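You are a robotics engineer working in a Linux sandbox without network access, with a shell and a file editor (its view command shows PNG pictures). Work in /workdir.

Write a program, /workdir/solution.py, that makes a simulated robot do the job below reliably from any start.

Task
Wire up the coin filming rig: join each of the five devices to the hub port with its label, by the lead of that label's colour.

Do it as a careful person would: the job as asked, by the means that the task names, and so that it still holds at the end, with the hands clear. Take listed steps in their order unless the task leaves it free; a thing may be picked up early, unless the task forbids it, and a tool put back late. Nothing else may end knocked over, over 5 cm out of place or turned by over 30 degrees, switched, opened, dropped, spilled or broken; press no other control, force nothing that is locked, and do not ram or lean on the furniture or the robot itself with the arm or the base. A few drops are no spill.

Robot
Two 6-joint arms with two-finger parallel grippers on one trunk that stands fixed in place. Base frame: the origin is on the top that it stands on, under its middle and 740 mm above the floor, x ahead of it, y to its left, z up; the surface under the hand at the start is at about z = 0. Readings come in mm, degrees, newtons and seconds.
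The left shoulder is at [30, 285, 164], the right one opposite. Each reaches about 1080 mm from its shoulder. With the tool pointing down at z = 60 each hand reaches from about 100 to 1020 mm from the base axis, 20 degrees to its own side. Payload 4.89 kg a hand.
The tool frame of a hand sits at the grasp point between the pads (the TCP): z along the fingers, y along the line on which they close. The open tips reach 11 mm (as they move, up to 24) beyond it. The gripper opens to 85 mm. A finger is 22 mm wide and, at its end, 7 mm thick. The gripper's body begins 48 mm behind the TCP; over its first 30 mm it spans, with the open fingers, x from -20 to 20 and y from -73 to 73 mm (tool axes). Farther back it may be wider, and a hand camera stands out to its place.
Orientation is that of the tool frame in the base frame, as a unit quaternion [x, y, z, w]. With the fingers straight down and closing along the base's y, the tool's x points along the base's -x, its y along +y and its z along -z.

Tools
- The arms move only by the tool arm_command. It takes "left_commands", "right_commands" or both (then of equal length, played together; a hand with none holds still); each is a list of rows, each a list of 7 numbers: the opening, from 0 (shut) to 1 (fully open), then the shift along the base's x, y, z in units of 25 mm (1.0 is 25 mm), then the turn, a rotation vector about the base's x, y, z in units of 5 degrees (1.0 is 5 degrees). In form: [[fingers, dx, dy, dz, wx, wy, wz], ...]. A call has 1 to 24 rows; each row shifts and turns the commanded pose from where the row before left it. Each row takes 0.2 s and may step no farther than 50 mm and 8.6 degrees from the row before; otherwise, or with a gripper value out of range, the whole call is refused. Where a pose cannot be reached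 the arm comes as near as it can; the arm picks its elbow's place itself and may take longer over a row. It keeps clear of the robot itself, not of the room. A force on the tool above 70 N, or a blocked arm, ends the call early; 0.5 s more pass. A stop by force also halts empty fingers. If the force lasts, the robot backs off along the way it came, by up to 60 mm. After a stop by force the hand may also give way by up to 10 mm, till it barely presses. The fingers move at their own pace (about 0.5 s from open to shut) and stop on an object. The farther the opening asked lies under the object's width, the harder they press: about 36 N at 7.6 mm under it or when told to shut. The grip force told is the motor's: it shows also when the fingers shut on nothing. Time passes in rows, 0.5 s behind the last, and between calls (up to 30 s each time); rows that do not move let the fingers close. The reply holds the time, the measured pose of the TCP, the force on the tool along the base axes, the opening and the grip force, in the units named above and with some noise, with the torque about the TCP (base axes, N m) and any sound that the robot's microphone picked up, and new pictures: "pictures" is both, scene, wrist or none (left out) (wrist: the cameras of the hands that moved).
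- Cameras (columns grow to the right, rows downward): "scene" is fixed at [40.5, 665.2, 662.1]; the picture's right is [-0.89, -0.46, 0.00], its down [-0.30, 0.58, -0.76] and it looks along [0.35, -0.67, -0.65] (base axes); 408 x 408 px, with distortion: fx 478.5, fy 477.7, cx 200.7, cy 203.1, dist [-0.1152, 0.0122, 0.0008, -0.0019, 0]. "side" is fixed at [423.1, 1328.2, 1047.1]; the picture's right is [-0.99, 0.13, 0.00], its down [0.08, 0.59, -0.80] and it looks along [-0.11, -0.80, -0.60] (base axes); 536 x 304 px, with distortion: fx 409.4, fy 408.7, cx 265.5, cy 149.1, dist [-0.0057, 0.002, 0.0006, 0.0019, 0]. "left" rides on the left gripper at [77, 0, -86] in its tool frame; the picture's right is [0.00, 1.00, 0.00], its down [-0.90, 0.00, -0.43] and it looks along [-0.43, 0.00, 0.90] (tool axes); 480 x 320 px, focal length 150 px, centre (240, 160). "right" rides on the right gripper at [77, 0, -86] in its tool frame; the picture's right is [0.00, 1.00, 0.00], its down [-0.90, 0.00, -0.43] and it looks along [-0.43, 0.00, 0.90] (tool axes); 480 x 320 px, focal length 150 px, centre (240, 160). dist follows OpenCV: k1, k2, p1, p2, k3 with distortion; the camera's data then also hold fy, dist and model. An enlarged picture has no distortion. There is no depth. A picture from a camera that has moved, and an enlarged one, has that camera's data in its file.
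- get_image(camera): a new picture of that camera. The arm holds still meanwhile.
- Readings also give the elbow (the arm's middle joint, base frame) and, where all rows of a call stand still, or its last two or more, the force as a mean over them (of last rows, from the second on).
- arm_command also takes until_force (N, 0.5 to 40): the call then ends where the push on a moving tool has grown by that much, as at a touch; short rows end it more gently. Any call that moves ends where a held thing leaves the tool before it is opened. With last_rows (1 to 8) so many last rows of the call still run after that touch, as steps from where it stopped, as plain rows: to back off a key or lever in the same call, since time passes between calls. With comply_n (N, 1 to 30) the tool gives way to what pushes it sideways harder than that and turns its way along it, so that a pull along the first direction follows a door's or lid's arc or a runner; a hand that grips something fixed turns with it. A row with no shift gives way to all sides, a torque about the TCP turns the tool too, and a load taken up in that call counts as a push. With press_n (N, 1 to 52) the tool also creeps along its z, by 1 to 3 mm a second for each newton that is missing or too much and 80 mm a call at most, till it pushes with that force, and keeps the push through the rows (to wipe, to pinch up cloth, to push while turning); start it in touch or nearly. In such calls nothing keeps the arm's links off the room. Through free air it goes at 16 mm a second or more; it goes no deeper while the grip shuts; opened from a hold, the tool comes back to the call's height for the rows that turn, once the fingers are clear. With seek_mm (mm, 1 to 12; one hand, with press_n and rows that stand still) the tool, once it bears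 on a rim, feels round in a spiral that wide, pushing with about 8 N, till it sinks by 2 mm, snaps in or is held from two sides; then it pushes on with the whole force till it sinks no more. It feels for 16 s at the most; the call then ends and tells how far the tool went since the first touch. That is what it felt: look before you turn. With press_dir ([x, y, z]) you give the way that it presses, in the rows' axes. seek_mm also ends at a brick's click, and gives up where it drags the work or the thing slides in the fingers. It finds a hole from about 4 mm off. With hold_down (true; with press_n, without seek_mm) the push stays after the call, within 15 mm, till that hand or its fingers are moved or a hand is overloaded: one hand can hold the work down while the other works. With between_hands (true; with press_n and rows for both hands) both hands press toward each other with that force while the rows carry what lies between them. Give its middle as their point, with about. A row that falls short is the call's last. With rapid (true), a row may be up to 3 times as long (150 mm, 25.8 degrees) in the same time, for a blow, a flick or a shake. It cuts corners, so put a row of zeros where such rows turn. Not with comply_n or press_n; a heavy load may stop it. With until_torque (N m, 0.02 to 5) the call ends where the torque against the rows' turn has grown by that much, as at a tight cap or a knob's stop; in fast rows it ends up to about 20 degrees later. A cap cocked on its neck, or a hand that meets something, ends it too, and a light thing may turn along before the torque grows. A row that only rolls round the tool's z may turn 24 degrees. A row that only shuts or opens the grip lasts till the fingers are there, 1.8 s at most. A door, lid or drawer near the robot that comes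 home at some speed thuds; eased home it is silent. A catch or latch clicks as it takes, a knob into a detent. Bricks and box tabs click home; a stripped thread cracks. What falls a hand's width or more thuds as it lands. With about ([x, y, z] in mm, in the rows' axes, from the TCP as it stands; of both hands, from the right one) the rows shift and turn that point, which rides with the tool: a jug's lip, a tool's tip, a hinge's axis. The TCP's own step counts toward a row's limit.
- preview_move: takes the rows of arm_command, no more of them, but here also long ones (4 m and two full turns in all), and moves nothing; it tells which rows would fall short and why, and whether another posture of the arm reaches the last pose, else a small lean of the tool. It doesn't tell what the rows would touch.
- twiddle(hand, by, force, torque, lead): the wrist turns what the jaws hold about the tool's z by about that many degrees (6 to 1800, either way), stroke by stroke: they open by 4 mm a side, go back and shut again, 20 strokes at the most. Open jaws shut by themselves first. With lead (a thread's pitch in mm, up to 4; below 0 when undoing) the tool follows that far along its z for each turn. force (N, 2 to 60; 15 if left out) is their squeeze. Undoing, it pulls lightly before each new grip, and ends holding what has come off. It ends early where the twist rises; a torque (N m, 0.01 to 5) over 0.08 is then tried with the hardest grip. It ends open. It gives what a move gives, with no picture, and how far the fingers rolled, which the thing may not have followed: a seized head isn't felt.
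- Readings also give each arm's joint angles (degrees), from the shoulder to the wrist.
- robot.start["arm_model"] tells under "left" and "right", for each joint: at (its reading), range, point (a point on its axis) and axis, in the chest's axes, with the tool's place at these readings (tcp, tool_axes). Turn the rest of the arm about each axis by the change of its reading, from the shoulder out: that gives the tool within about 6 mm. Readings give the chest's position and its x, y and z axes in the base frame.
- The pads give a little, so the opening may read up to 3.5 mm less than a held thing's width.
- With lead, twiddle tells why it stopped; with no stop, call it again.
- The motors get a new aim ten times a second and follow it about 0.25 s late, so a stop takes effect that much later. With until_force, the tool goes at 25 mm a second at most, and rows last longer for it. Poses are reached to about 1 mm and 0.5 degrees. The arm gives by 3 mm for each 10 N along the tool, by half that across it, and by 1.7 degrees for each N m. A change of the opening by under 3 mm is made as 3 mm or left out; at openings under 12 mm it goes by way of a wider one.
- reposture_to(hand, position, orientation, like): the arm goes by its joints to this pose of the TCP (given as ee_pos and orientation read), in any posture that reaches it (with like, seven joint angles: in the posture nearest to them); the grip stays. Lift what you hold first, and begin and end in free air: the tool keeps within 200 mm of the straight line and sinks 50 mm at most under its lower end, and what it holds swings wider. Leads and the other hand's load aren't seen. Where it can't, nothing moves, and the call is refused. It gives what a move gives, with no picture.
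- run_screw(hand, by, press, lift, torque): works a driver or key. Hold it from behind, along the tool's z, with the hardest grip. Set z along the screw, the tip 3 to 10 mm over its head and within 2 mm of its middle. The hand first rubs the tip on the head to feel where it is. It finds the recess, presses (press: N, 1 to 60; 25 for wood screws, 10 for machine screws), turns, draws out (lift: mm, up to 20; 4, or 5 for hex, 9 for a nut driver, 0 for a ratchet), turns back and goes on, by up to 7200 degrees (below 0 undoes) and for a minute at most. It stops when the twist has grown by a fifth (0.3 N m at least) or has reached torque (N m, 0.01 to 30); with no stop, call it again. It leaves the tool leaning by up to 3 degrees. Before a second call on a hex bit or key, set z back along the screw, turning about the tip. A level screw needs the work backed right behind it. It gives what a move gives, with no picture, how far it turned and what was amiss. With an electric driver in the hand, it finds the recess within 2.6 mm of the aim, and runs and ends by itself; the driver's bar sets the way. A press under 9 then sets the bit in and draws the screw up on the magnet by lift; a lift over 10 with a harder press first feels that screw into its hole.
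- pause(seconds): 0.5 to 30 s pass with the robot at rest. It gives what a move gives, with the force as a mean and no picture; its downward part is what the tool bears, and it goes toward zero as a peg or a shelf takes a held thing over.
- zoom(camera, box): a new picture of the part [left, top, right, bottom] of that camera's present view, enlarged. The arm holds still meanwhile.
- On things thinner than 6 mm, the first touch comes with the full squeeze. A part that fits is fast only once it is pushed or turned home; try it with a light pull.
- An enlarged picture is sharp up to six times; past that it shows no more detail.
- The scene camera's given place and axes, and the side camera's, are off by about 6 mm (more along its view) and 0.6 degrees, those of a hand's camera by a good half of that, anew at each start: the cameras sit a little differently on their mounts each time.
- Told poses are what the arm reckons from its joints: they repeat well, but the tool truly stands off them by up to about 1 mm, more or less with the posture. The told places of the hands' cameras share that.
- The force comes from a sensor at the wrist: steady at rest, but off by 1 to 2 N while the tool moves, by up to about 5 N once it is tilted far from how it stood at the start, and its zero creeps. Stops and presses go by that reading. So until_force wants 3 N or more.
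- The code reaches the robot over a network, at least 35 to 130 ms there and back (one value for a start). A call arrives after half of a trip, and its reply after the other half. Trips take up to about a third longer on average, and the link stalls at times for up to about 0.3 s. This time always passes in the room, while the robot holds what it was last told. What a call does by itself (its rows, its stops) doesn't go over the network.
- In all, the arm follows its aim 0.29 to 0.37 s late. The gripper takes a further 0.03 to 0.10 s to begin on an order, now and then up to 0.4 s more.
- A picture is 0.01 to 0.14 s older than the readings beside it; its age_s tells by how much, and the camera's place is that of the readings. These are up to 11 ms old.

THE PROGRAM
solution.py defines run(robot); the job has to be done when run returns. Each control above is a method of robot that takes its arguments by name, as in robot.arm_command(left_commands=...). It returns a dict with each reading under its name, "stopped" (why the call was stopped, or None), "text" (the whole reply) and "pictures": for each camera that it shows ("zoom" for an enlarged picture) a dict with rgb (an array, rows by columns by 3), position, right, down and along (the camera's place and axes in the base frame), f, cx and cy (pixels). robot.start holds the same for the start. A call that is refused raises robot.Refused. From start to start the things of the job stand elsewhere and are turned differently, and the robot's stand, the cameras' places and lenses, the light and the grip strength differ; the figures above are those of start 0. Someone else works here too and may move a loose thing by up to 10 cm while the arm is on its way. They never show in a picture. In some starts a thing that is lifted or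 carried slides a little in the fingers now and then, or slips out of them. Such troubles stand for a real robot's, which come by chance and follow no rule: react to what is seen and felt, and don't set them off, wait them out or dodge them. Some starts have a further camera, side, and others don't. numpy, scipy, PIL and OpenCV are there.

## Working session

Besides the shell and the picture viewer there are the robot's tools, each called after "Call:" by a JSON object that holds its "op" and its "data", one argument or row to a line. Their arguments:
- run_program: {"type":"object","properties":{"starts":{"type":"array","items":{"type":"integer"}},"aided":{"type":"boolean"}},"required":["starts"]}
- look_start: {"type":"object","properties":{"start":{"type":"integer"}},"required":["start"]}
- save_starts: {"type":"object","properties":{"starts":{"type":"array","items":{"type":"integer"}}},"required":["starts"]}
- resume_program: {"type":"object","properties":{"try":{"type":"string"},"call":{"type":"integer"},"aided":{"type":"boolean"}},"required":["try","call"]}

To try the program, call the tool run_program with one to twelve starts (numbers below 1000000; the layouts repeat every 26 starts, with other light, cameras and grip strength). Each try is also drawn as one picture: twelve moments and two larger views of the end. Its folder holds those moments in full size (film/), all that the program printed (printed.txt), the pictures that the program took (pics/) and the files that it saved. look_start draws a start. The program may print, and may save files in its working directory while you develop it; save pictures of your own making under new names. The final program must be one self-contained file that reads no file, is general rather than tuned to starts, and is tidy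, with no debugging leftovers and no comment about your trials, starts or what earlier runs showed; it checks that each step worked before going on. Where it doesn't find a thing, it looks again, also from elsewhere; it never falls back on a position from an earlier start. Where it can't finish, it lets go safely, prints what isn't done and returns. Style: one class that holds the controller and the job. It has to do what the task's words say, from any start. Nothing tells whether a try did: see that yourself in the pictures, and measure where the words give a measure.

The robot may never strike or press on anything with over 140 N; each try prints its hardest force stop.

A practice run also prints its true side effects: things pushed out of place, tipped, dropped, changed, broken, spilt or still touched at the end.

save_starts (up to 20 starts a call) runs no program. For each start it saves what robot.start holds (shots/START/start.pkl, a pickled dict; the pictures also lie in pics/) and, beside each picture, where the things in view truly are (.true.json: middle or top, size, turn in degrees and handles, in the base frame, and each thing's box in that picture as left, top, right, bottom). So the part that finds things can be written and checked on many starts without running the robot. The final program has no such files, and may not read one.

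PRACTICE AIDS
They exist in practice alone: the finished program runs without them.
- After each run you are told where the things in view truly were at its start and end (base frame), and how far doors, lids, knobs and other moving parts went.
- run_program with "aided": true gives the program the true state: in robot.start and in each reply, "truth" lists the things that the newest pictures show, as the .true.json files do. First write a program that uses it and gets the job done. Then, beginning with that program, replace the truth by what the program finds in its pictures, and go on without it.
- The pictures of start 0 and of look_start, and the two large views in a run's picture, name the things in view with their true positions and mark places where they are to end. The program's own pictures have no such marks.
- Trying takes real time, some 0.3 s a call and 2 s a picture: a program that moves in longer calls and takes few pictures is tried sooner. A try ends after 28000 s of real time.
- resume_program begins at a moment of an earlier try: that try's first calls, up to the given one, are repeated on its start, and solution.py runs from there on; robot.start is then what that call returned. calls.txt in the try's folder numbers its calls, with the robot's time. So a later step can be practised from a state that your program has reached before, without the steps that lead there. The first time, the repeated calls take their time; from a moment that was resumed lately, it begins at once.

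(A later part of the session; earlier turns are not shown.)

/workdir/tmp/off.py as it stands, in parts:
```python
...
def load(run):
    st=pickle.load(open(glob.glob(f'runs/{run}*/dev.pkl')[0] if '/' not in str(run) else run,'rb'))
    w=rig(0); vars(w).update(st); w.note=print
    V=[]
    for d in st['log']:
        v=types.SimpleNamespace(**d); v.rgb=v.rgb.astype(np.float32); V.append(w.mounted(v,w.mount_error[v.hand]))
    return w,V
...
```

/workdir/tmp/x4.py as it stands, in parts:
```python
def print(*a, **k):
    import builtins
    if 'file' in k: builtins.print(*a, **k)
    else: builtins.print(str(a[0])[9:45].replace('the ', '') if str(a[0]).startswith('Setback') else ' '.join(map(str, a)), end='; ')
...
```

Call:
{"op": "run_program", "data": {
  "starts": [428,429,430,431,432,433,434,435,436,437,438,439]
}}

```text
start 428: the program ran to its end; ended at 565 s after 385 calls; force stops 0; side effects: none; picture: runs/056_start428/film.png
truly, at the start (base frame, mm): yellow lead middle [104.0, 75.0, 4.0]; yellow plug middle [108.0, 203.0, 6.0], turned -12.0 degrees; yellow plug middle [161.0, 190.0, 6.0], turned -8.0 degrees; red lead middle [378.0, 108.0, 3.0]; red plug middle [319.0, 213.0, 6.0], turned 36.0 degrees; red plug middle [357.0, 240.0, 6.0], turned 36.0 degrees; blue lead middle [132.0, 60.0, 4.0]; blue plug middle [150.0, -76.0, 6.0], turned -159.0 degrees; blue plug middle [194.0, -42.0, 6.0], turned -172.0 degrees; white lead middle [360.0, -184.0, 3.0]; white plug middle [298.0, -295.0, 6.0], turned 159.0 degrees; white plug middle [341.0, -311.0, 6.0], turned 160.0 degrees; green lead middle [331.0, -377.0, 3.0]; green plug middle [299.0, -503.0, 6.0], turned 176.0 degrees; green plug middle [344.0, -506.0, 6.0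], turned 176.0 degrees; video microscope middle [465.0, 120.0, 105.0], turned -90.0 degrees
truly, at the end (base frame, mm): yellow lead middle [301.0, 177.0, 13.0]; yellow plug middle [403.0, 320.0, 26.0], turned -90.0 degrees; yellow plug middle [403.0, 36.0, 26.0], turned -90.0 degrees; red lead middle [328.0, 83.0, 24.0]; red plug middle [405.0, 220.0, 26.0], turned 90.0 degrees; red plug middle [405.0, -2.0, 26.0], turned -90.0 degrees; blue lead middle [282.0, 41.0, 11.0]; blue plug middle [403.0, -40.0, 26.0], turned -90.0 degrees; blue plug middle [402.0, 120.0, 26.0], turned -90.0 degrees; white lead middle [342.0, -123.0, 14.0]; white plug middle [402.0, -235.0, 26.0], turned 90.0 degrees; white plug middle [402.0, -78.0, 26.0], turned -90.0 degrees; green lead middle [295.0, -242.0, 12.0]; green plug middle [405.0, -370.0, 26.0], turned -90.0 degrees; green plug middle [404.0, -116.0, 26.0], turned -90.0 degrees; ring light middle [466.0, 320.0, 126.0], turned -90.0 degrees

start 429: the program ran to its end; ended at 752 s after 540 calls; force stops 0; side effects: none; picture: runs/056_start429/film.png
truly, at the start (base frame, mm): yellow lead middle [125.0, 177.0, 3.0]; yellow plug middle [113.0, 305.0, 6.0], turned -5.0 degrees; yellow plug middle [159.0, 300.0, 6.0], turned -5.0 degrees; red lead middle [343.0, 138.0, 3.0]; red plug middle [291.0, 258.0, 6.0], turned 13.0 degrees; red plug middle [336.0, 268.0, 6.0], turned 13.0 degrees; blue lead middle [214.0, -25.0, 3.0]; blue plug middle [198.0, -152.0, 6.0], turned -177.0 degrees; blue plug middle [244.0, -149.0, 6.0], turned -177.0 degrees; white lead middle [342.0, -47.0, 3.0]; white plug middle [312.0, -164.0, 6.0], turned 163.0 degrees; white plug middle [356.0, -177.0, 6.0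], turned 163.0 degrees; green lead middle [287.0, -258.0, 3.0]; green plug middle [263.0, -374.0, 6.0], turned 160.0 degrees; green plug middle [306.0, -389.0, 6.0], turned 160.0 degrees; microphone middle [465.0, 220.0, 96.0], turned -90.0 degrees
truly, at the end (base frame, mm): yellow lead middle [301.0, 179.0, 15.0]; yellow plug middle [400.0, 331.0, 26.0], turned -82.0 degrees; yellow plug middle [402.0, 36.0, 26.0], turned -90.0 degrees; red lead middle [344.0, 82.0, 14.0]; red plug middle [404.0, 220.0, 26.0], turned 91.0 degrees; red plug middle [404.0, -2.0, 26.0], turned -90.0 degrees; blue lead middle [299.0, 44.0, 22.0]; blue plug middle [402.0, -40.0, 26.0], turned -90.0 degrees; blue plug middle [402.0, 120.0, 26.0], turned -90.0 degrees; white lead middle [299.0, -149.0, 10.0]; white plug middle [402.0, -79.0, 26.0], turned -89.0 degrees; white plug middle [402.0, -237.0, 26.0], turned -90.0 degrees; green lead middle [306.0, -253.0, 14.0]; green plug middle [404.0, -374.0, 26.0], turned -92.0 degrees; green plug middle [404.0, -116.0, 26.0], turned -90.0 degrees; ring light middle [463.0, 336.0, 126.0], turned -87.0 degrees
Setback: something lies beside the blue lead.
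Setback: something lies beside the blue lead.

start 430: the program ran to its end; ended at 551 s after 381 calls; force stops 0; side effects: none; picture: runs/056_start430/film.png
truly, at the start (base frame, mm): yellow lead middle [111.0, 103.0, 3.0]; yellow plug middle [116.0, 230.0, 6.0], turned -13.0 degrees; yellow plug middle [160.0, 220.0, 6.0], turned -13.0 degrees; red lead middle [323.0, -14.0, 3.0]; red plug middle [290.0, 116.0, 6.0], turned 1.0 degrees; red plug middle [340.0, 111.0, 6.0], turned 8.0 degrees; blue lead middle [274.0, 16.0, 5.0]; blue plug middle [179.0, -74.0, 6.0], turned 145.0 degrees; blue plug middle [220.0, -96.0, 6.0], turned 141.0 degrees; white lead middle [322.0, -57.0, 5.0]; white plug middle [292.0, -183.0, 6.0], turned 180.0 degrees; white plug middle [340.0, -182.0, 7.0], turned 176.0 degrees; green lead middle [300.0, -291.0, 3.0]; green plug middle [245.0, -409.0, 6.0], turned 165.0 degrees; green plug middle [290.0, -420.0, 6.0], turned 165.0 degrees; video camera middle [465.0, -370.0, 110.0], turned -90.0 degrees
truly, at the end (base frame, mm): yellow lead middle [302.0, 179.0, 13.0]; yellow plug middle [402.0, 327.0, 26.0], turned -85.0 degrees; yellow plug middle [403.0, 36.0, 26.0], turned -90.0 degrees; red lead middle [336.0, 80.0, 13.0]; red plug middle [405.0, 219.0, 26.0], turned -89.0 degrees; red plug middle [405.0, -2.0, 26.0], turned -90.0 degrees; blue lead middle [318.0, 40.0, 15.0]; blue plug middle [402.0, -40.0, 26.0], turned -90.0 degrees; blue plug middle [402.0, 120.0, 26.0], turned -89.0 degrees; white lead middle [346.0, -79.0, 18.0]; white plug middle [403.0, -230.0, 26.0], turned -91.0 degrees; white plug middle [402.0, -78.0, 26.0], turned -91.0 degrees; green lead middle [295.0, -243.0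, 12.0]; green plug middle [405.0, -370.0, 26.0], turned -90.0 degrees; green plug middle [405.0, -116.0, 26.0], turned -90.0 degrees; ring light middle [465.0, 329.0, 126.0], turned -89.0 degrees

start 431: the program ran to its end; ended at 625 s after 425 calls; force stops 0; side effects: none; picture: runs/056_start431/film.png
truly, at the start (base frame, mm): yellow lead middle [223.0, 213.0, 4.0]; yellow plug middle [134.0, 304.0, 6.0], turned 34.0 degrees; yellow plug middle [172.0, 330.0, 6.0], turned 34.0 degrees; red lead middle [266.0, 93.0, 3.0]; red plug middle [309.0, 214.0, 6.0], turned -31.0 degrees; red plug middle [349.0, 194.0, 6.0], turned -29.0 degrees; blue lead middle [164.0, 65.0, 3.0]; blue plug middle [150.0, -62.0, 6.0], turned -176.0 degrees; blue plug middle [196.0, -59.0, 6.0], turned -176.0 degrees; white lead middle [278.0, -150.0, 4.0]; white plug middle [269.0, -278.0, 6.0], turned -173.0 degrees; white plug middle [315.0, -271.0, 6.0], turned -173.0 degrees; green lead middle [265.0, -239.0, 3.0]; green plug middle [280.0, -370.0, 6.0], turned -160.0 degrees; green plug middle [323.0, -353.0, 6.0], turned -164.0 degrees; video microscope middle [465.0, 170.0, 105.0], turned -90.0 degrees
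truly, at the end (base frame, mm): yellow lead middle [306.0, 227.0, 17.0]; yellow plug middle [403.0, 370.0, 26.0], turned -90.0 degrees; yellow plug middle [403.0, 87.0, 26.0], turned -92.0 degrees; red lead middle [308.0, 155.0, 10.0]; red plug middle [403.0, 270.0, 26.0], turned -90.0 degrees; red plug middle [405.0, 49.0, 26.0], turned -91.0 degrees; blue lead middle [303.0, 97.0, 34.0]; blue plug middle [402.0, 11.0, 26.0], turned -90.0 degrees; blue plug middle [403.0, 170.0, 26.0], turned -90.0 degrees; white lead middle [285.0, -85.0, 10.0]; white plug middle [399.0, -179.0, 26.0], turned -94.0 degrees; white plug middle [402.0, -27.0, 26.0], turned -90.0 degrees; green lead middle [296.0, -198.0, 11.0]; green plug middle [403.0, -328.0, 26.0], turned -88.0 degrees; green plug middle [404.0, -66.0, 26.0], turned -90.0 degrees; video camera middle [464.0, -325.0, 110.0], turned -88.0 degrees
Setback: the fingers have not closed on the blue lead as they should.

start 432: the program ran to its end; ended at 662 s after 491 calls; force stops 0; side effects: none; picture: runs/056_start432/film.png
truly, at the start (base frame, mm): yellow lead middle [318.0, 401.0, 3.0]; yellow plug middle [310.0, 528.0, 6.0], turned -7.0 degrees; yellow plug middle [356.0, 523.0, 6.0], turned -7.0 degrees; red lead middle [299.0, 94.0, 5.0]; red plug middle [289.0, 224.0, 6.0], turned -7.0 degrees; red plug middle [335.0, 219.0, 6.0], turned -7.0 degrees; blue lead middle [122.0, 18.0, 3.0]; blue plug middle [177.0, -98.0, 6.0], turned -144.0 degrees; blue plug middle [215.0, -71.0, 6.0], turned -144.0 degrees; white lead middle [270.0, 16.0, 3.0]; white plug middle [285.0, -111.0, 6.0], turned -163.0 degrees; white plug middle [329.0, -97.0, 6.0], turned -163.0 degrees;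 green lead middle [240.0, -160.0, 3.0]; green plug middle [222.0, -249.0, 6.0], turned 147.0 degrees; green plug middle [260.0, -274.0, 6.0], turned 147.0 degrees; preview monitor middle [449.0, -134.0, 91.0], turned -89.0 degrees
truly, at the end (base frame, mm): yellow lead middle [305.0, 283.0, 13.0]; yellow plug middle [402.0, 430.0, 26.0], turned -87.0 degrees; yellow plug middle [403.0, 136.0, 26.0], turned -91.0 degrees; red lead middle [290.0, 209.0, 10.0]; red plug middle [405.0, 320.0, 26.0], turned -90.0 degrees; red plug middle [405.0, 98.0, 26.0], turned -90.0 degrees; blue lead middle [314.0, 161.0, 17.0]; blue plug middle [402.0, 60.0, 26.0], turned -90.0 degrees; blue plug middle [402.0, 220.0, 26.0], turned -90.0 degrees; white lead middle [280.0, -49.0, 10.0]; white plug middle [396.0, -135.0, 26.0], turned -90.0 degrees; white plug middle [402.0, 22.0, 26.0], turned -90.0 degrees; green lead middle [305.0, -159.0, 10.0]; green plug middle [405.0, -270.0, 26.0], turned -90.0 degrees; green plug middle [404.0, -16.0, 26.0], turned -90.0 degrees; video camera middle [466.0, -270.0, 110.0], turned -90.0 degrees
Setback: the right arm was stopped on its way (None).
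Setback: the blue plug is not as it was seen.
Setback: something lies beside the blue lead.

start 433: the program ran to its end; ended at 744 s after 538 calls; force stops 0; side effects: none; picture: runs/056_start433/film.png
truly, at the start (base frame, mm): yellow lead middle [306.0, 187.0, 3.0]; yellow plug middle [260.0, 307.0, 6.0], turned 10.0 degrees; yellow plug middle [306.0, 315.0, 6.0], turned 10.0 degrees; red lead middle [240.0, 1.0, 3.0]; red plug middle [228.0, 121.0, 6.0], turned 11.0 degrees; red plug middle [273.0, 130.0, 6.0], turned 11.0 degrees; blue lead middle [248.0, 53.0, 5.0]; blue plug middle [265.0, -39.0, 6.0], turned 160.0 degrees; blue plug middle [310.0, -54.0, 6.0], turned 160.0 degrees; white lead middle [281.0, -154.0, 3.0]; white plug middle [259.0, -280.0, 6.0], turned -179.0 degrees; white plug middle [305.0, -279.0, 6.0], turned -179.0 degrees; green lead middle [231.0, -366.0, 3.0]; green plug middle [256.0, -496.0, 6.0], turned 170.0 degrees; video camera middle [396.0, -387.0, 110.0], turned -107.0 degrees; preview monitor middle [415.0, -230.0, 91.0], turned -90.0 degrees
truly, at the end (base frame, mm): yellow lead middle [286.0, 181.0, 17.0]; yellow plug middle [353.0, 36.0, 26.0], turned -91.0 degrees; yellow plug middle [352.0, 325.0, 26.0], turned 93.0 degrees; red lead middle [245.0, 108.0, 10.0]; red plug middle [355.0, 220.0, 26.0], turned -90.0 degrees; red plug middle [355.0, -2.0, 26.0], turned -90.0 degrees; blue lead middle [240.0, 15.0, 15.0]; blue plug middle [352.0, -40.0, 26.0], turned -90.0 degrees; blue plug middle [352.0, 120.0, 26.0], turned -90.0 degrees; white lead middle [266.0, -132.0, 14.0]; white plug middle [352.0, -230.0, 26.0], turned -91.0 degrees; white plug middle [352.0, -78.0, 26.0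], turned -89.0 degrees; green lead middle [242.0, -242.0, 15.0]; green plug middle [347.0, -377.0, 26.0], turned -106.0 degrees; green plug middle [354.0, -116.0, 26.0], turned -90.0 degrees; ring light middle [416.0, 326.0, 126.0], turned -90.0 degrees
Setback: something lies beside the blue lead.

start 434: the program ran to its end; ended at 554 s after 351 calls; force stops 0; side effects: none; picture: runs/056_start434/film.png
truly, at the start (base frame, mm): yellow lead middle [257.0, 283.0, 4.0]; yellow plug middle [288.0, 406.0, 6.0], turned -24.0 degrees; yellow plug middle [330.0, 387.0, 6.0], turned -24.0 degrees; red lead middle [260.0, 129.0, 4.0]; red plug middle [271.0, 257.0, 6.0], turned -15.0 degrees; red plug middle [317.0, 249.0, 6.0], turned -14.0 degrees; blue lead middle [195.0, 30.0, 3.0]; blue plug middle [165.0, -98.0, 6.0], turned 176.0 degrees; blue plug middle [211.0, -92.0, 6.0], turned 174.0 degrees; white lead middle [297.0, -72.0, 3.0]; white plug middle [327.0, -196.0, 6.0], turned -156.0 degrees; white plug middle [369.0, -177.0, 6.0], turned -156.0 degrees; green lead middle [196.0, -204.0, 3.0]; green plug middle [134.0, -321.0, 6.0], turned 174.0 degrees; green plug middle [180.0, -326.0, 6.0], turned 174.0 degrees; video microscope middle [465.0, 120.0, 105.0], turned -90.0 degrees
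truly, at the end (base frame, mm): yellow lead middle [314.0, 174.0, 23.0]; yellow plug middle [403.0, 320.0, 26.0], turned -111.0 degrees; yellow plug middle [403.0, 36.0, 26.0], turned -91.0 degrees; red lead middle [303.0, 110.0, 19.0]; red plug middle [405.0, 220.0, 26.0], turned -89.0 degrees; red plug middle [405.0, -2.0, 26.0], turned -90.0 degrees; blue lead middle [282.0, 41.0, 11.0]; blue plug middle [402.0, -40.0, 26.0], turned -90.0 degrees; blue plug middle [402.0, 120.0, 26.0], turned -90.0 degrees; white lead middle [282.0, -153.0, 10.0]; white plug middle [402.0, -230.0, 26.0], turned -90.0 degrees; white plug middle [402.0, -78.0, 26.0], turned -90.0 degrees; green lead middle [298.0, -244.0, 12.0]; green plug middle [402.0, -385.0, 26.0], turned -96.0 degrees; green plug middle [404.0, -116.0, 26.0], turned -90.0 degrees; ring light middle [466.0, 320.0, 126.0], turned -90.0 degrees

start 435: the program ran to its end; ended at 572 s after 351 calls; force stops 0; side effects: none; picture: runs/056_start435/film.png
truly, at the start (base frame, mm): yellow lead middle [311.0, 375.0, 3.0]; yellow plug middle [330.0, 501.0, 6.0], turned -19.0 degrees; yellow plug middle [374.0, 486.0, 6.0], turned -19.0 degrees; red lead middle [350.0, 77.0, 3.0]; red plug middle [294.0, 190.0, 6.0], turned 22.0 degrees; red plug middle [336.0, 208.0, 6.0], turned 22.0 degrees; blue lead middle [182.0, 221.0, 3.0]; blue plug middle [179.0, 93.0, 6.0], turned -171.0 degrees; blue plug middle [225.0, 100.0, 6.0], turned -171.0 degrees; white lead middle [284.0, -49.0, 3.0]; white plug middle [271.0, -176.0, 6.0], turned -176.0 degrees; white plug middle [317.0, -173.0, 6.0], turned -176.0 degrees; green lead middle [166.0, -223.0, 3.0]; green plug middle [198.0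, -349.0, 6.0], turned -156.0 degrees; green plug middle [240.0, -330.0, 6.0], turned -156.0 degrees; ring light middle [465.0, 420.0, 126.0], turned -90.0 degrees
truly, at the end (base frame, mm): yellow lead middle [338.0, 279.0, 19.0]; yellow plug middle [403.0, 420.0, 26.0], turned -89.0 degrees; yellow plug middle [402.0, 137.0, 26.0], turned -92.0 degrees; red lead middle [290.0, 211.0, 10.0]; red plug middle [405.0, 320.0, 26.0], turned -90.0 degrees; red plug middle [405.0, 98.0, 26.0], turned -90.0 degrees; blue lead middle [282.0, 142.0, 12.0]; blue plug middle [402.0, 60.0, 26.0], turned -90.0 degrees; blue plug middle [402.0, 219.0, 26.0], turned -91.0 degrees; white lead middle [282.0, -52.0, 11.0]; white plug middle [402.0, -130.0, 26.0], turned -90.0 degrees; white plug middle [402.0, 22.0, 26.0], turned -90.0 degrees; green lead middle [293.0, -141.0, 13.0]; green plug middle [401.0, -275.0, 26.0], turned -97.0 degrees; green plug middle [405.0, -16.0, 26.0], turned -90.0 degrees; video camera middle [463.0, -281.0, 110.0], turned -95.0 degrees

start 436: the program ran to its end; ended at 556 s after 358 calls; force stops 0; side effects: none; picture: runs/056_start436/film.png
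truly, at the start (base frame, mm): yellow lead middle [302.0, 152.0, 3.0]; yellow plug middle [213.0, 243.0, 6.0], turned 31.0 degrees; yellow plug middle [252.0, 269.0, 6.0], turned 33.0 degrees; red lead middle [334.0, 65.0, 5.0]; red plug middle [288.0, 190.0, 6.0], turned 14.0 degrees; red plug middle [330.0, 192.0, 6.0], turned 14.0 degrees; blue lead middle [259.0, -57.0, 3.0]; blue plug middle [184.0, -159.0, 6.0], turned 153.0 degrees; blue plug middle [224.0, -182.0, 6.0], turned 156.0 degrees; white lead middle [325.0, -211.0, 3.0]; white plug middle [283.0, -332.0, 6.0], turned 171.0 degrees; white plug middle [329.0, -339.0, 6.0], turned 171.0 degrees; green lead middle [217.0, -228.0, 3.0]; green plug middle [156.0, -343.0, 6.0], turned 163.0 degrees; green plug middle [200.0, -357.0, 6.0], turned 162.0 degrees; video camera middle [464.0, -376.0, 110.0], turned -91.0 degrees
truly, at the end (base frame, mm): yellow lead middle [343.0, 162.0, 15.0]; yellow plug middle [398.0, 328.0, 26.0], turned -56.0 degrees; yellow plug middle [403.0, 36.0, 26.0], turned -92.0 degrees; red lead middle [301.0, 95.0, 12.0]; red plug middle [405.0, 219.0, 26.0], turned -89.0 degrees; red plug middle [404.0, -2.0, 26.0], turned -90.0 degrees; blue lead middle [300.0, 45.0, 21.0]; blue plug middle [402.0, -40.0, 26.0], turned -91.0 degrees; blue plug middle [402.0, 120.0, 26.0], turned -90.0 degrees; white lead middle [300.0, -148.0, 12.0]; white plug middle [402.0, -230.0, 26.0], turned -90.0 degrees; white plug middle [402.0, -78.0, 26.0], turned -90.0 degrees; green lead middle [304.0, -252.0, 14.0]; green plug middle [405.0, -376.0, 26.0], turned -90.0 degrees; green plug middle [405.0, -116.0, 26.0], turned -90.0 degrees; ring light middle [451.0, 362.0, 126.0], turned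 -57.0 degrees

start 437: the program ran to its end; ended at 670 s after 491 calls; force stops 0; side effects: none; picture: runs/056_start437/film.png
truly, at the start (base frame, mm): yellow lead middle [209.0, 247.0, 4.0]; yellow plug middle [199.0, 359.0, 6.0], turned -5.0 degrees; yellow plug middle [245.0, 355.0, 6.0], turned -5.0 degrees; red lead middle [260.0, 57.0, 3.0]; red plug middle [225.0, 183.0, 6.0], turned 3.0 degrees; red plug middle [275.0, 187.0, 6.0], turned 4.0 degrees; blue lead middle [158.0, -24.0, 3.0]; blue plug middle [209.0, -142.0, 6.0], turned -146.0 degrees; blue plug middle [247.0, -115.0, 7.0], turned -145.0 degrees; white lead middle [274.0, -127.0, 3.0]; white plug middle [325.0, -244.0, 6.0], turned -146.0 degrees; white plug middle [363.0, -218.0, 6.0], turned -146.0 degrees; green plug middle [289.0, -434.0, 6.0], turned -167.0 degrees; video camera middle [438.0, -371.0, 110.0], turned -83.0 degrees; microphone middle [465.0, 220.0, 96.0], turned -90.0 degrees; preview monitor middle [465.0, -230.0, 91.0], turned -90.0 degrees
truly, at the end (base frame, mm): yellow lead middle [313.0, 187.0, 13.0]; yellow plug middle [402.0, 320.0, 26.0], turned -89.0 degrees; yellow plug middle [402.0, 37.0, 26.0], turned -91.0 degrees; red lead middle [289.0, 109.0, 10.0]; red plug middle [404.0, 220.0, 26.0], turned -90.0 degrees; red plug middle [405.0, -1.0, 26.0], turned -90.0 degrees; blue lead middle [282.0, 42.0, 12.0]; blue plug middle [402.0, -40.0, 26.0], turned -90.0 degrees; blue plug middle [402.0, 123.0, 26.0], turned -88.0 degrees; white lead middle [284.0, -156.0, 10.0]; white plug middle [403.0, -230.0, 26.0], turned -90.0 degrees; white plug middle [402.0, -77.0, 26.0], turned -90.0 degrees; green lead middle [295.0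, -248.0, 12.0]; green plug middle [400.0, -376.0, 26.0], turned -83.0 degrees; green plug middle [404.0, -116.0, 26.0], turned -90.0 degrees; video camera middle [461.0, -368.0, 110.0], turned -83.0 degrees
Setback: something lies beside the blue lead.

start 438: the program ran to its end; ended at 832 s after 600 calls; force stops 0; side effects: none; picture: runs/056_start438/film.png
truly, at the start (base frame, mm): yellow lead middle [177.0, 175.0, 4.0]; yellow plug middle [94.0, 272.0, 6.0], turned 33.0 degrees; yellow plug middle [133.0, 295.0, 6.0], turned 26.0 degrees; red lead middle [329.0, 132.0, 4.0]; red plug middle [318.0, 257.0, 6.0], turned -9.0 degrees; red plug middle [354.0, 262.0, 6.0], turned -3.0 degrees; blue lead middle [242.0, 93.0, 4.0]; blue plug middle [154.0, -2.0, 6.0], turned 147.0 degrees; blue plug middle [194.0, -24.0, 6.0], turned 151.0 degrees; white lead middle [305.0, -192.0, 3.0]; white plug middle [272.0, -316.0, 6.0], turned 176.0 degrees; white plug middle [318.0, -319.0, 6.0], turned 176.0 degrees; green lead middle [239.0, -324.0, 3.0]; green plug middle [263.0, -449.0, 6.0], turned -164.0 degrees; green plug middle [307.0, -436.0, 6.0], turned -164.0 degrees; video camera middle [465.0, -370.0, 110.0], turned -90.0 degrees
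truly, at the end (base frame, mm): yellow lead middle [337.0, 168.0, 30.0]; yellow plug middle [402.0, 318.0, 26.0], turned -85.0 degrees; yellow plug middle [403.0, 36.0, 26.0], turned -91.0 degrees; red lead middle [300.0, 125.0, 10.0]; red plug middle [405.0, 220.0, 26.0], turned -90.0 degrees; red plug middle [405.0, -2.0, 26.0], turned -90.0 degrees; blue lead middle [313.0, 73.0, 25.0]; blue plug middle [402.0, -40.0, 26.0], turned -90.0 degrees; blue plug middle [402.0, 120.0, 26.0], turned -90.0 degrees; white lead middle [317.0, -141.0, 24.0]; white plug middle [400.0, -237.0, 26.0], turned -88.0 degrees; white plug middle [402.0, -78.0, 26.0], turned -90.0 degrees; green lead middle [315.0, -244.0, 15.0]; green plug middle [404.0, -116.0, 26.0], turned -90.0 degrees; green plug middle [405.0, -370.0, 26.0], turned -90.0 degrees; ring light middle [466.0, 320.0, 126.0], turned -90.0 degrees
Setback: the green port of the hub is not where it was.
Setback: something lies beside the green lead.
Setback: something lies beside the green lead.

start 439: the program ran to its end; ended at 584 s after 388 calls; force stops 0; side effects: none; picture: runs/056_start439/film.png
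truly, at the start (base frame, mm): yellow lead middle [235.0, 297.0, 3.0]; yellow plug middle [240.0, 425.0, 6.0], turned -13.0 degrees; yellow plug middle [285.0, 415.0, 6.0], turned -13.0 degrees; red lead middle [399.0, 81.0, 41.0]; red plug middle [317.0, 164.0, 6.0], turned 39.0 degrees; red plug middle [353.0, 193.0, 6.0], turned 39.0 degrees; blue lead middle [250.0, -34.0, 3.0]; blue plug middle [198.0, -151.0, 6.0], turned 167.0 degrees; blue plug middle [243.0, -161.0, 6.0], turned 167.0 degrees; white lead middle [289.0, -105.0, 3.0]; white plug middle [283.0, -234.0, 6.0], turned -144.0 degrees; white plug middle [321.0, -207.0, 6.0], turned -144.0 degrees; green lead middle [311.0, -324.0, 3.0]; green plug middle [322.0, -425.0, 6.0], turned 161.0 degrees; green plug middle [365.0, -440.0, 6.0], turned 161.0 degrees; video microscope middle [465.0, 120.0, 105.0], turned -90.0 degrees
truly, at the end (base frame, mm): yellow lead middle [302.0, 178.0, 12.0]; yellow plug middle [403.0, 320.0, 26.0], turned -90.0 degrees; yellow plug middle [403.0, 36.0, 26.0], turned -90.0 degrees; red lead middle [319.0, 106.0, 22.0]; red plug middle [405.0, 220.0, 26.0], turned 91.0 degrees; red plug middle [405.0, -2.0, 26.0], turned -90.0 degrees; blue lead middle [282.0, 43.0, 17.0]; blue plug middle [403.0, -40.0, 26.0], turned -90.0 degrees; blue plug middle [402.0, 120.0, 26.0], turned -90.0 degrees; white lead middle [291.0, -123.0, 11.0]; white plug middle [402.0, -230.0, 26.0], turned -90.0 degrees; white plug middle [402.0, -78.0, 26.0], turned -90.0 degrees; green lead middle [298.0, -255.0, 12.0]; green plug middle [404.0, -370.0, 26.0], turned -90.0 degrees; green plug middle [404.0, -116.0, 26.0], turned -90.0 degrees; ring light middle [466.0, 320.0, 126.0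], turned -90.0 degrees
```

```bash
cd /workdir && cat tmp/last.py; ls shots | head -50; ls runs/056_start436; cat runs/056_start436/printed.txt | head
```

```text
import glob,json,re,cv2,sys,numpy as np
# last.py run:x:y ... : sharpest late picture of a place
out=[]
for a in sys.argv[1:]:
    run,x,y=a.split(':'); P=np.array([float(x),float(y),26]); d=f'runs/{run}/pics/'
    fs=sorted(glob.glob(d+'*_zoom.png'),key=lambda f:int(re.findall(r'(\d+)_zoom',f)[0]))[-6:]
    best=None
    for f in fs:
        j=json.load(open(f[:-3]+'json')); p=P-j['position']; im=cv2.imread(f)
        z=p@j['along']; u=j['cx']+j['f']*(p@j['right'])/z; v=j['cy']+j['f']*(p@j['down'])/z
        e=abs(u-im.shape[1]/2)+abs(v-im.shape[0]/2)
        if z>0 and (best is None or e<best[0]): best=(e,im,u,v,60*j['f']/z)
    e,im,u,v,r=best; s=420/(2*r)
    im=cv2.warpAffine(im,np.float32([[s,0,210-s*u],[0,s,210-s*v]]),(420,420),flags=cv2.INTER_CUBIC); cv2.putText(im,a,(5,20),0,.6,(0,255,0),2); out.append(im)
while len(out)%3: out.append(0*out[0])
cv2.imwrite('tmp/m1.png',np.vstack([np.hstack(out[k:k+3]) for k in range(0,len(out),3)]))
0
1
10
11
12
13
14
15
16
17
18
19
2
20
21
22
23
24
25
3
313
337
350
4
5
6
7
8
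9
calls.txt
film
film.png
pics
printed.txt
solution.py
```

View /workdir/runs/056_start436/film.png

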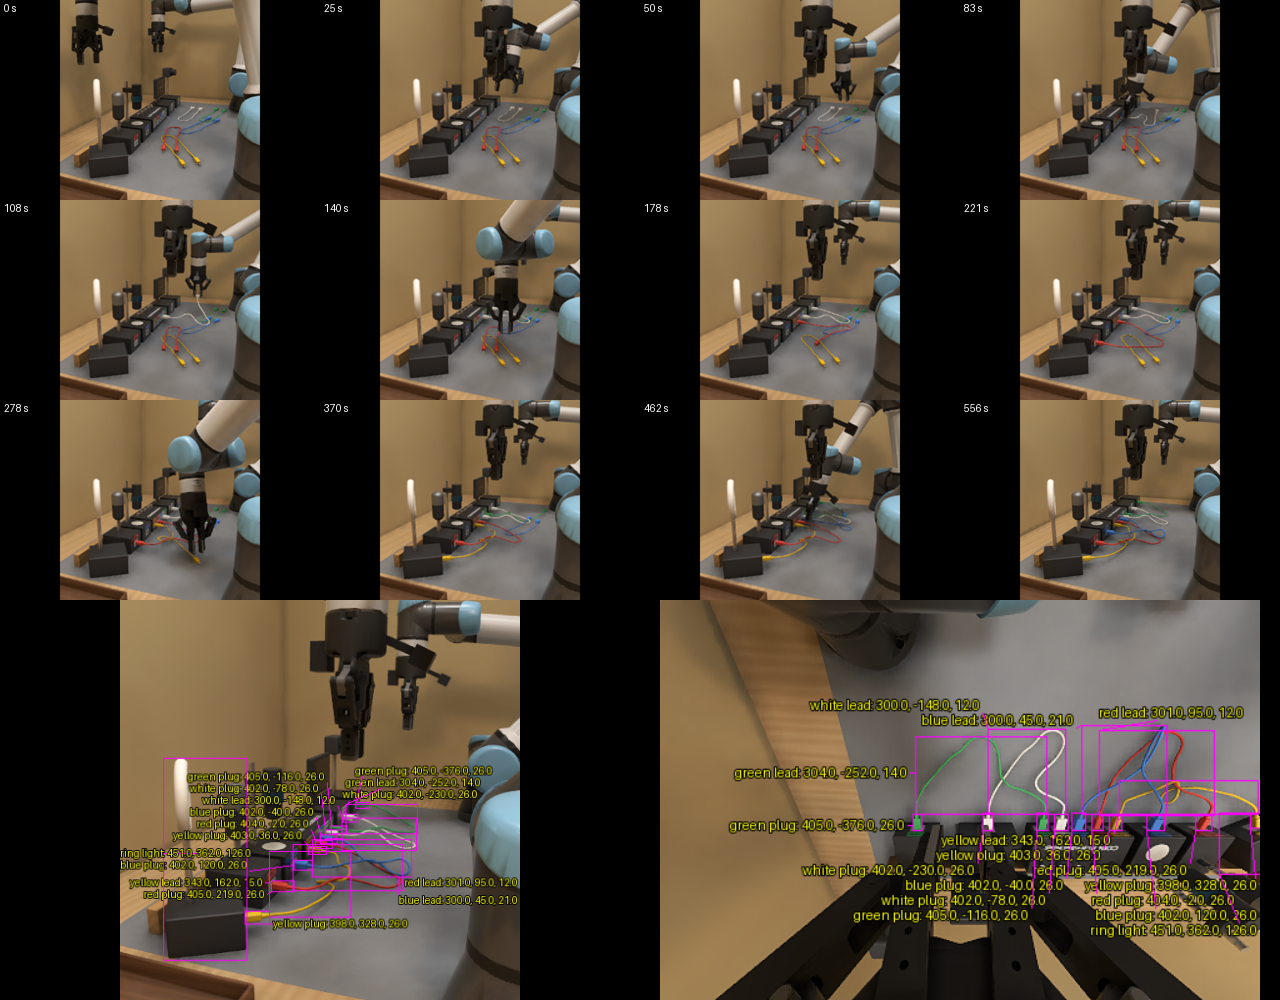

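```bash
cd /workdir && python3 - <<'E'
import json,glob
for s in (13,15,16,17,18,19,20,21,22):
    seen={}
    for f in glob.glob(f'shots/{s}/pics/*.true.json'):
        j=json.load(open(f))
        for t in (j if isinstance(j,list) else j.get('things',j)):
            n=t.get('name')
            if 'plug' not in n and 'lead' not in n: seen[n]=(t.get('middle'),t.get('turn',t.get('turned')))
    print(s,seen)
E
python3 tmp/last.py 056_start436:398:328 056_start432:396:-135 056_start434:403:320 056_start429:400:331 056_start431:399:-179 056_start438:400:-237 056_start433:347:-377 056_start434:402:-385 056_start437:400:-376
```

```text
13 {'video microscope': (None, None)}
15 {'preview monitor': (None, None)}
16 {'ring light': (None, None)}
17 {'video camera': (None, None), 'preview monitor': (None, None)}
18 {'video camera': (None, None)}
19 {'microphone': (None, None)}
20 {'video camera': (None, None)}
21 {'video camera': (None, None), 'preview monitor': (None, None), 'microphone': (None, None)}
22 {'video camera': (None, None)}
```

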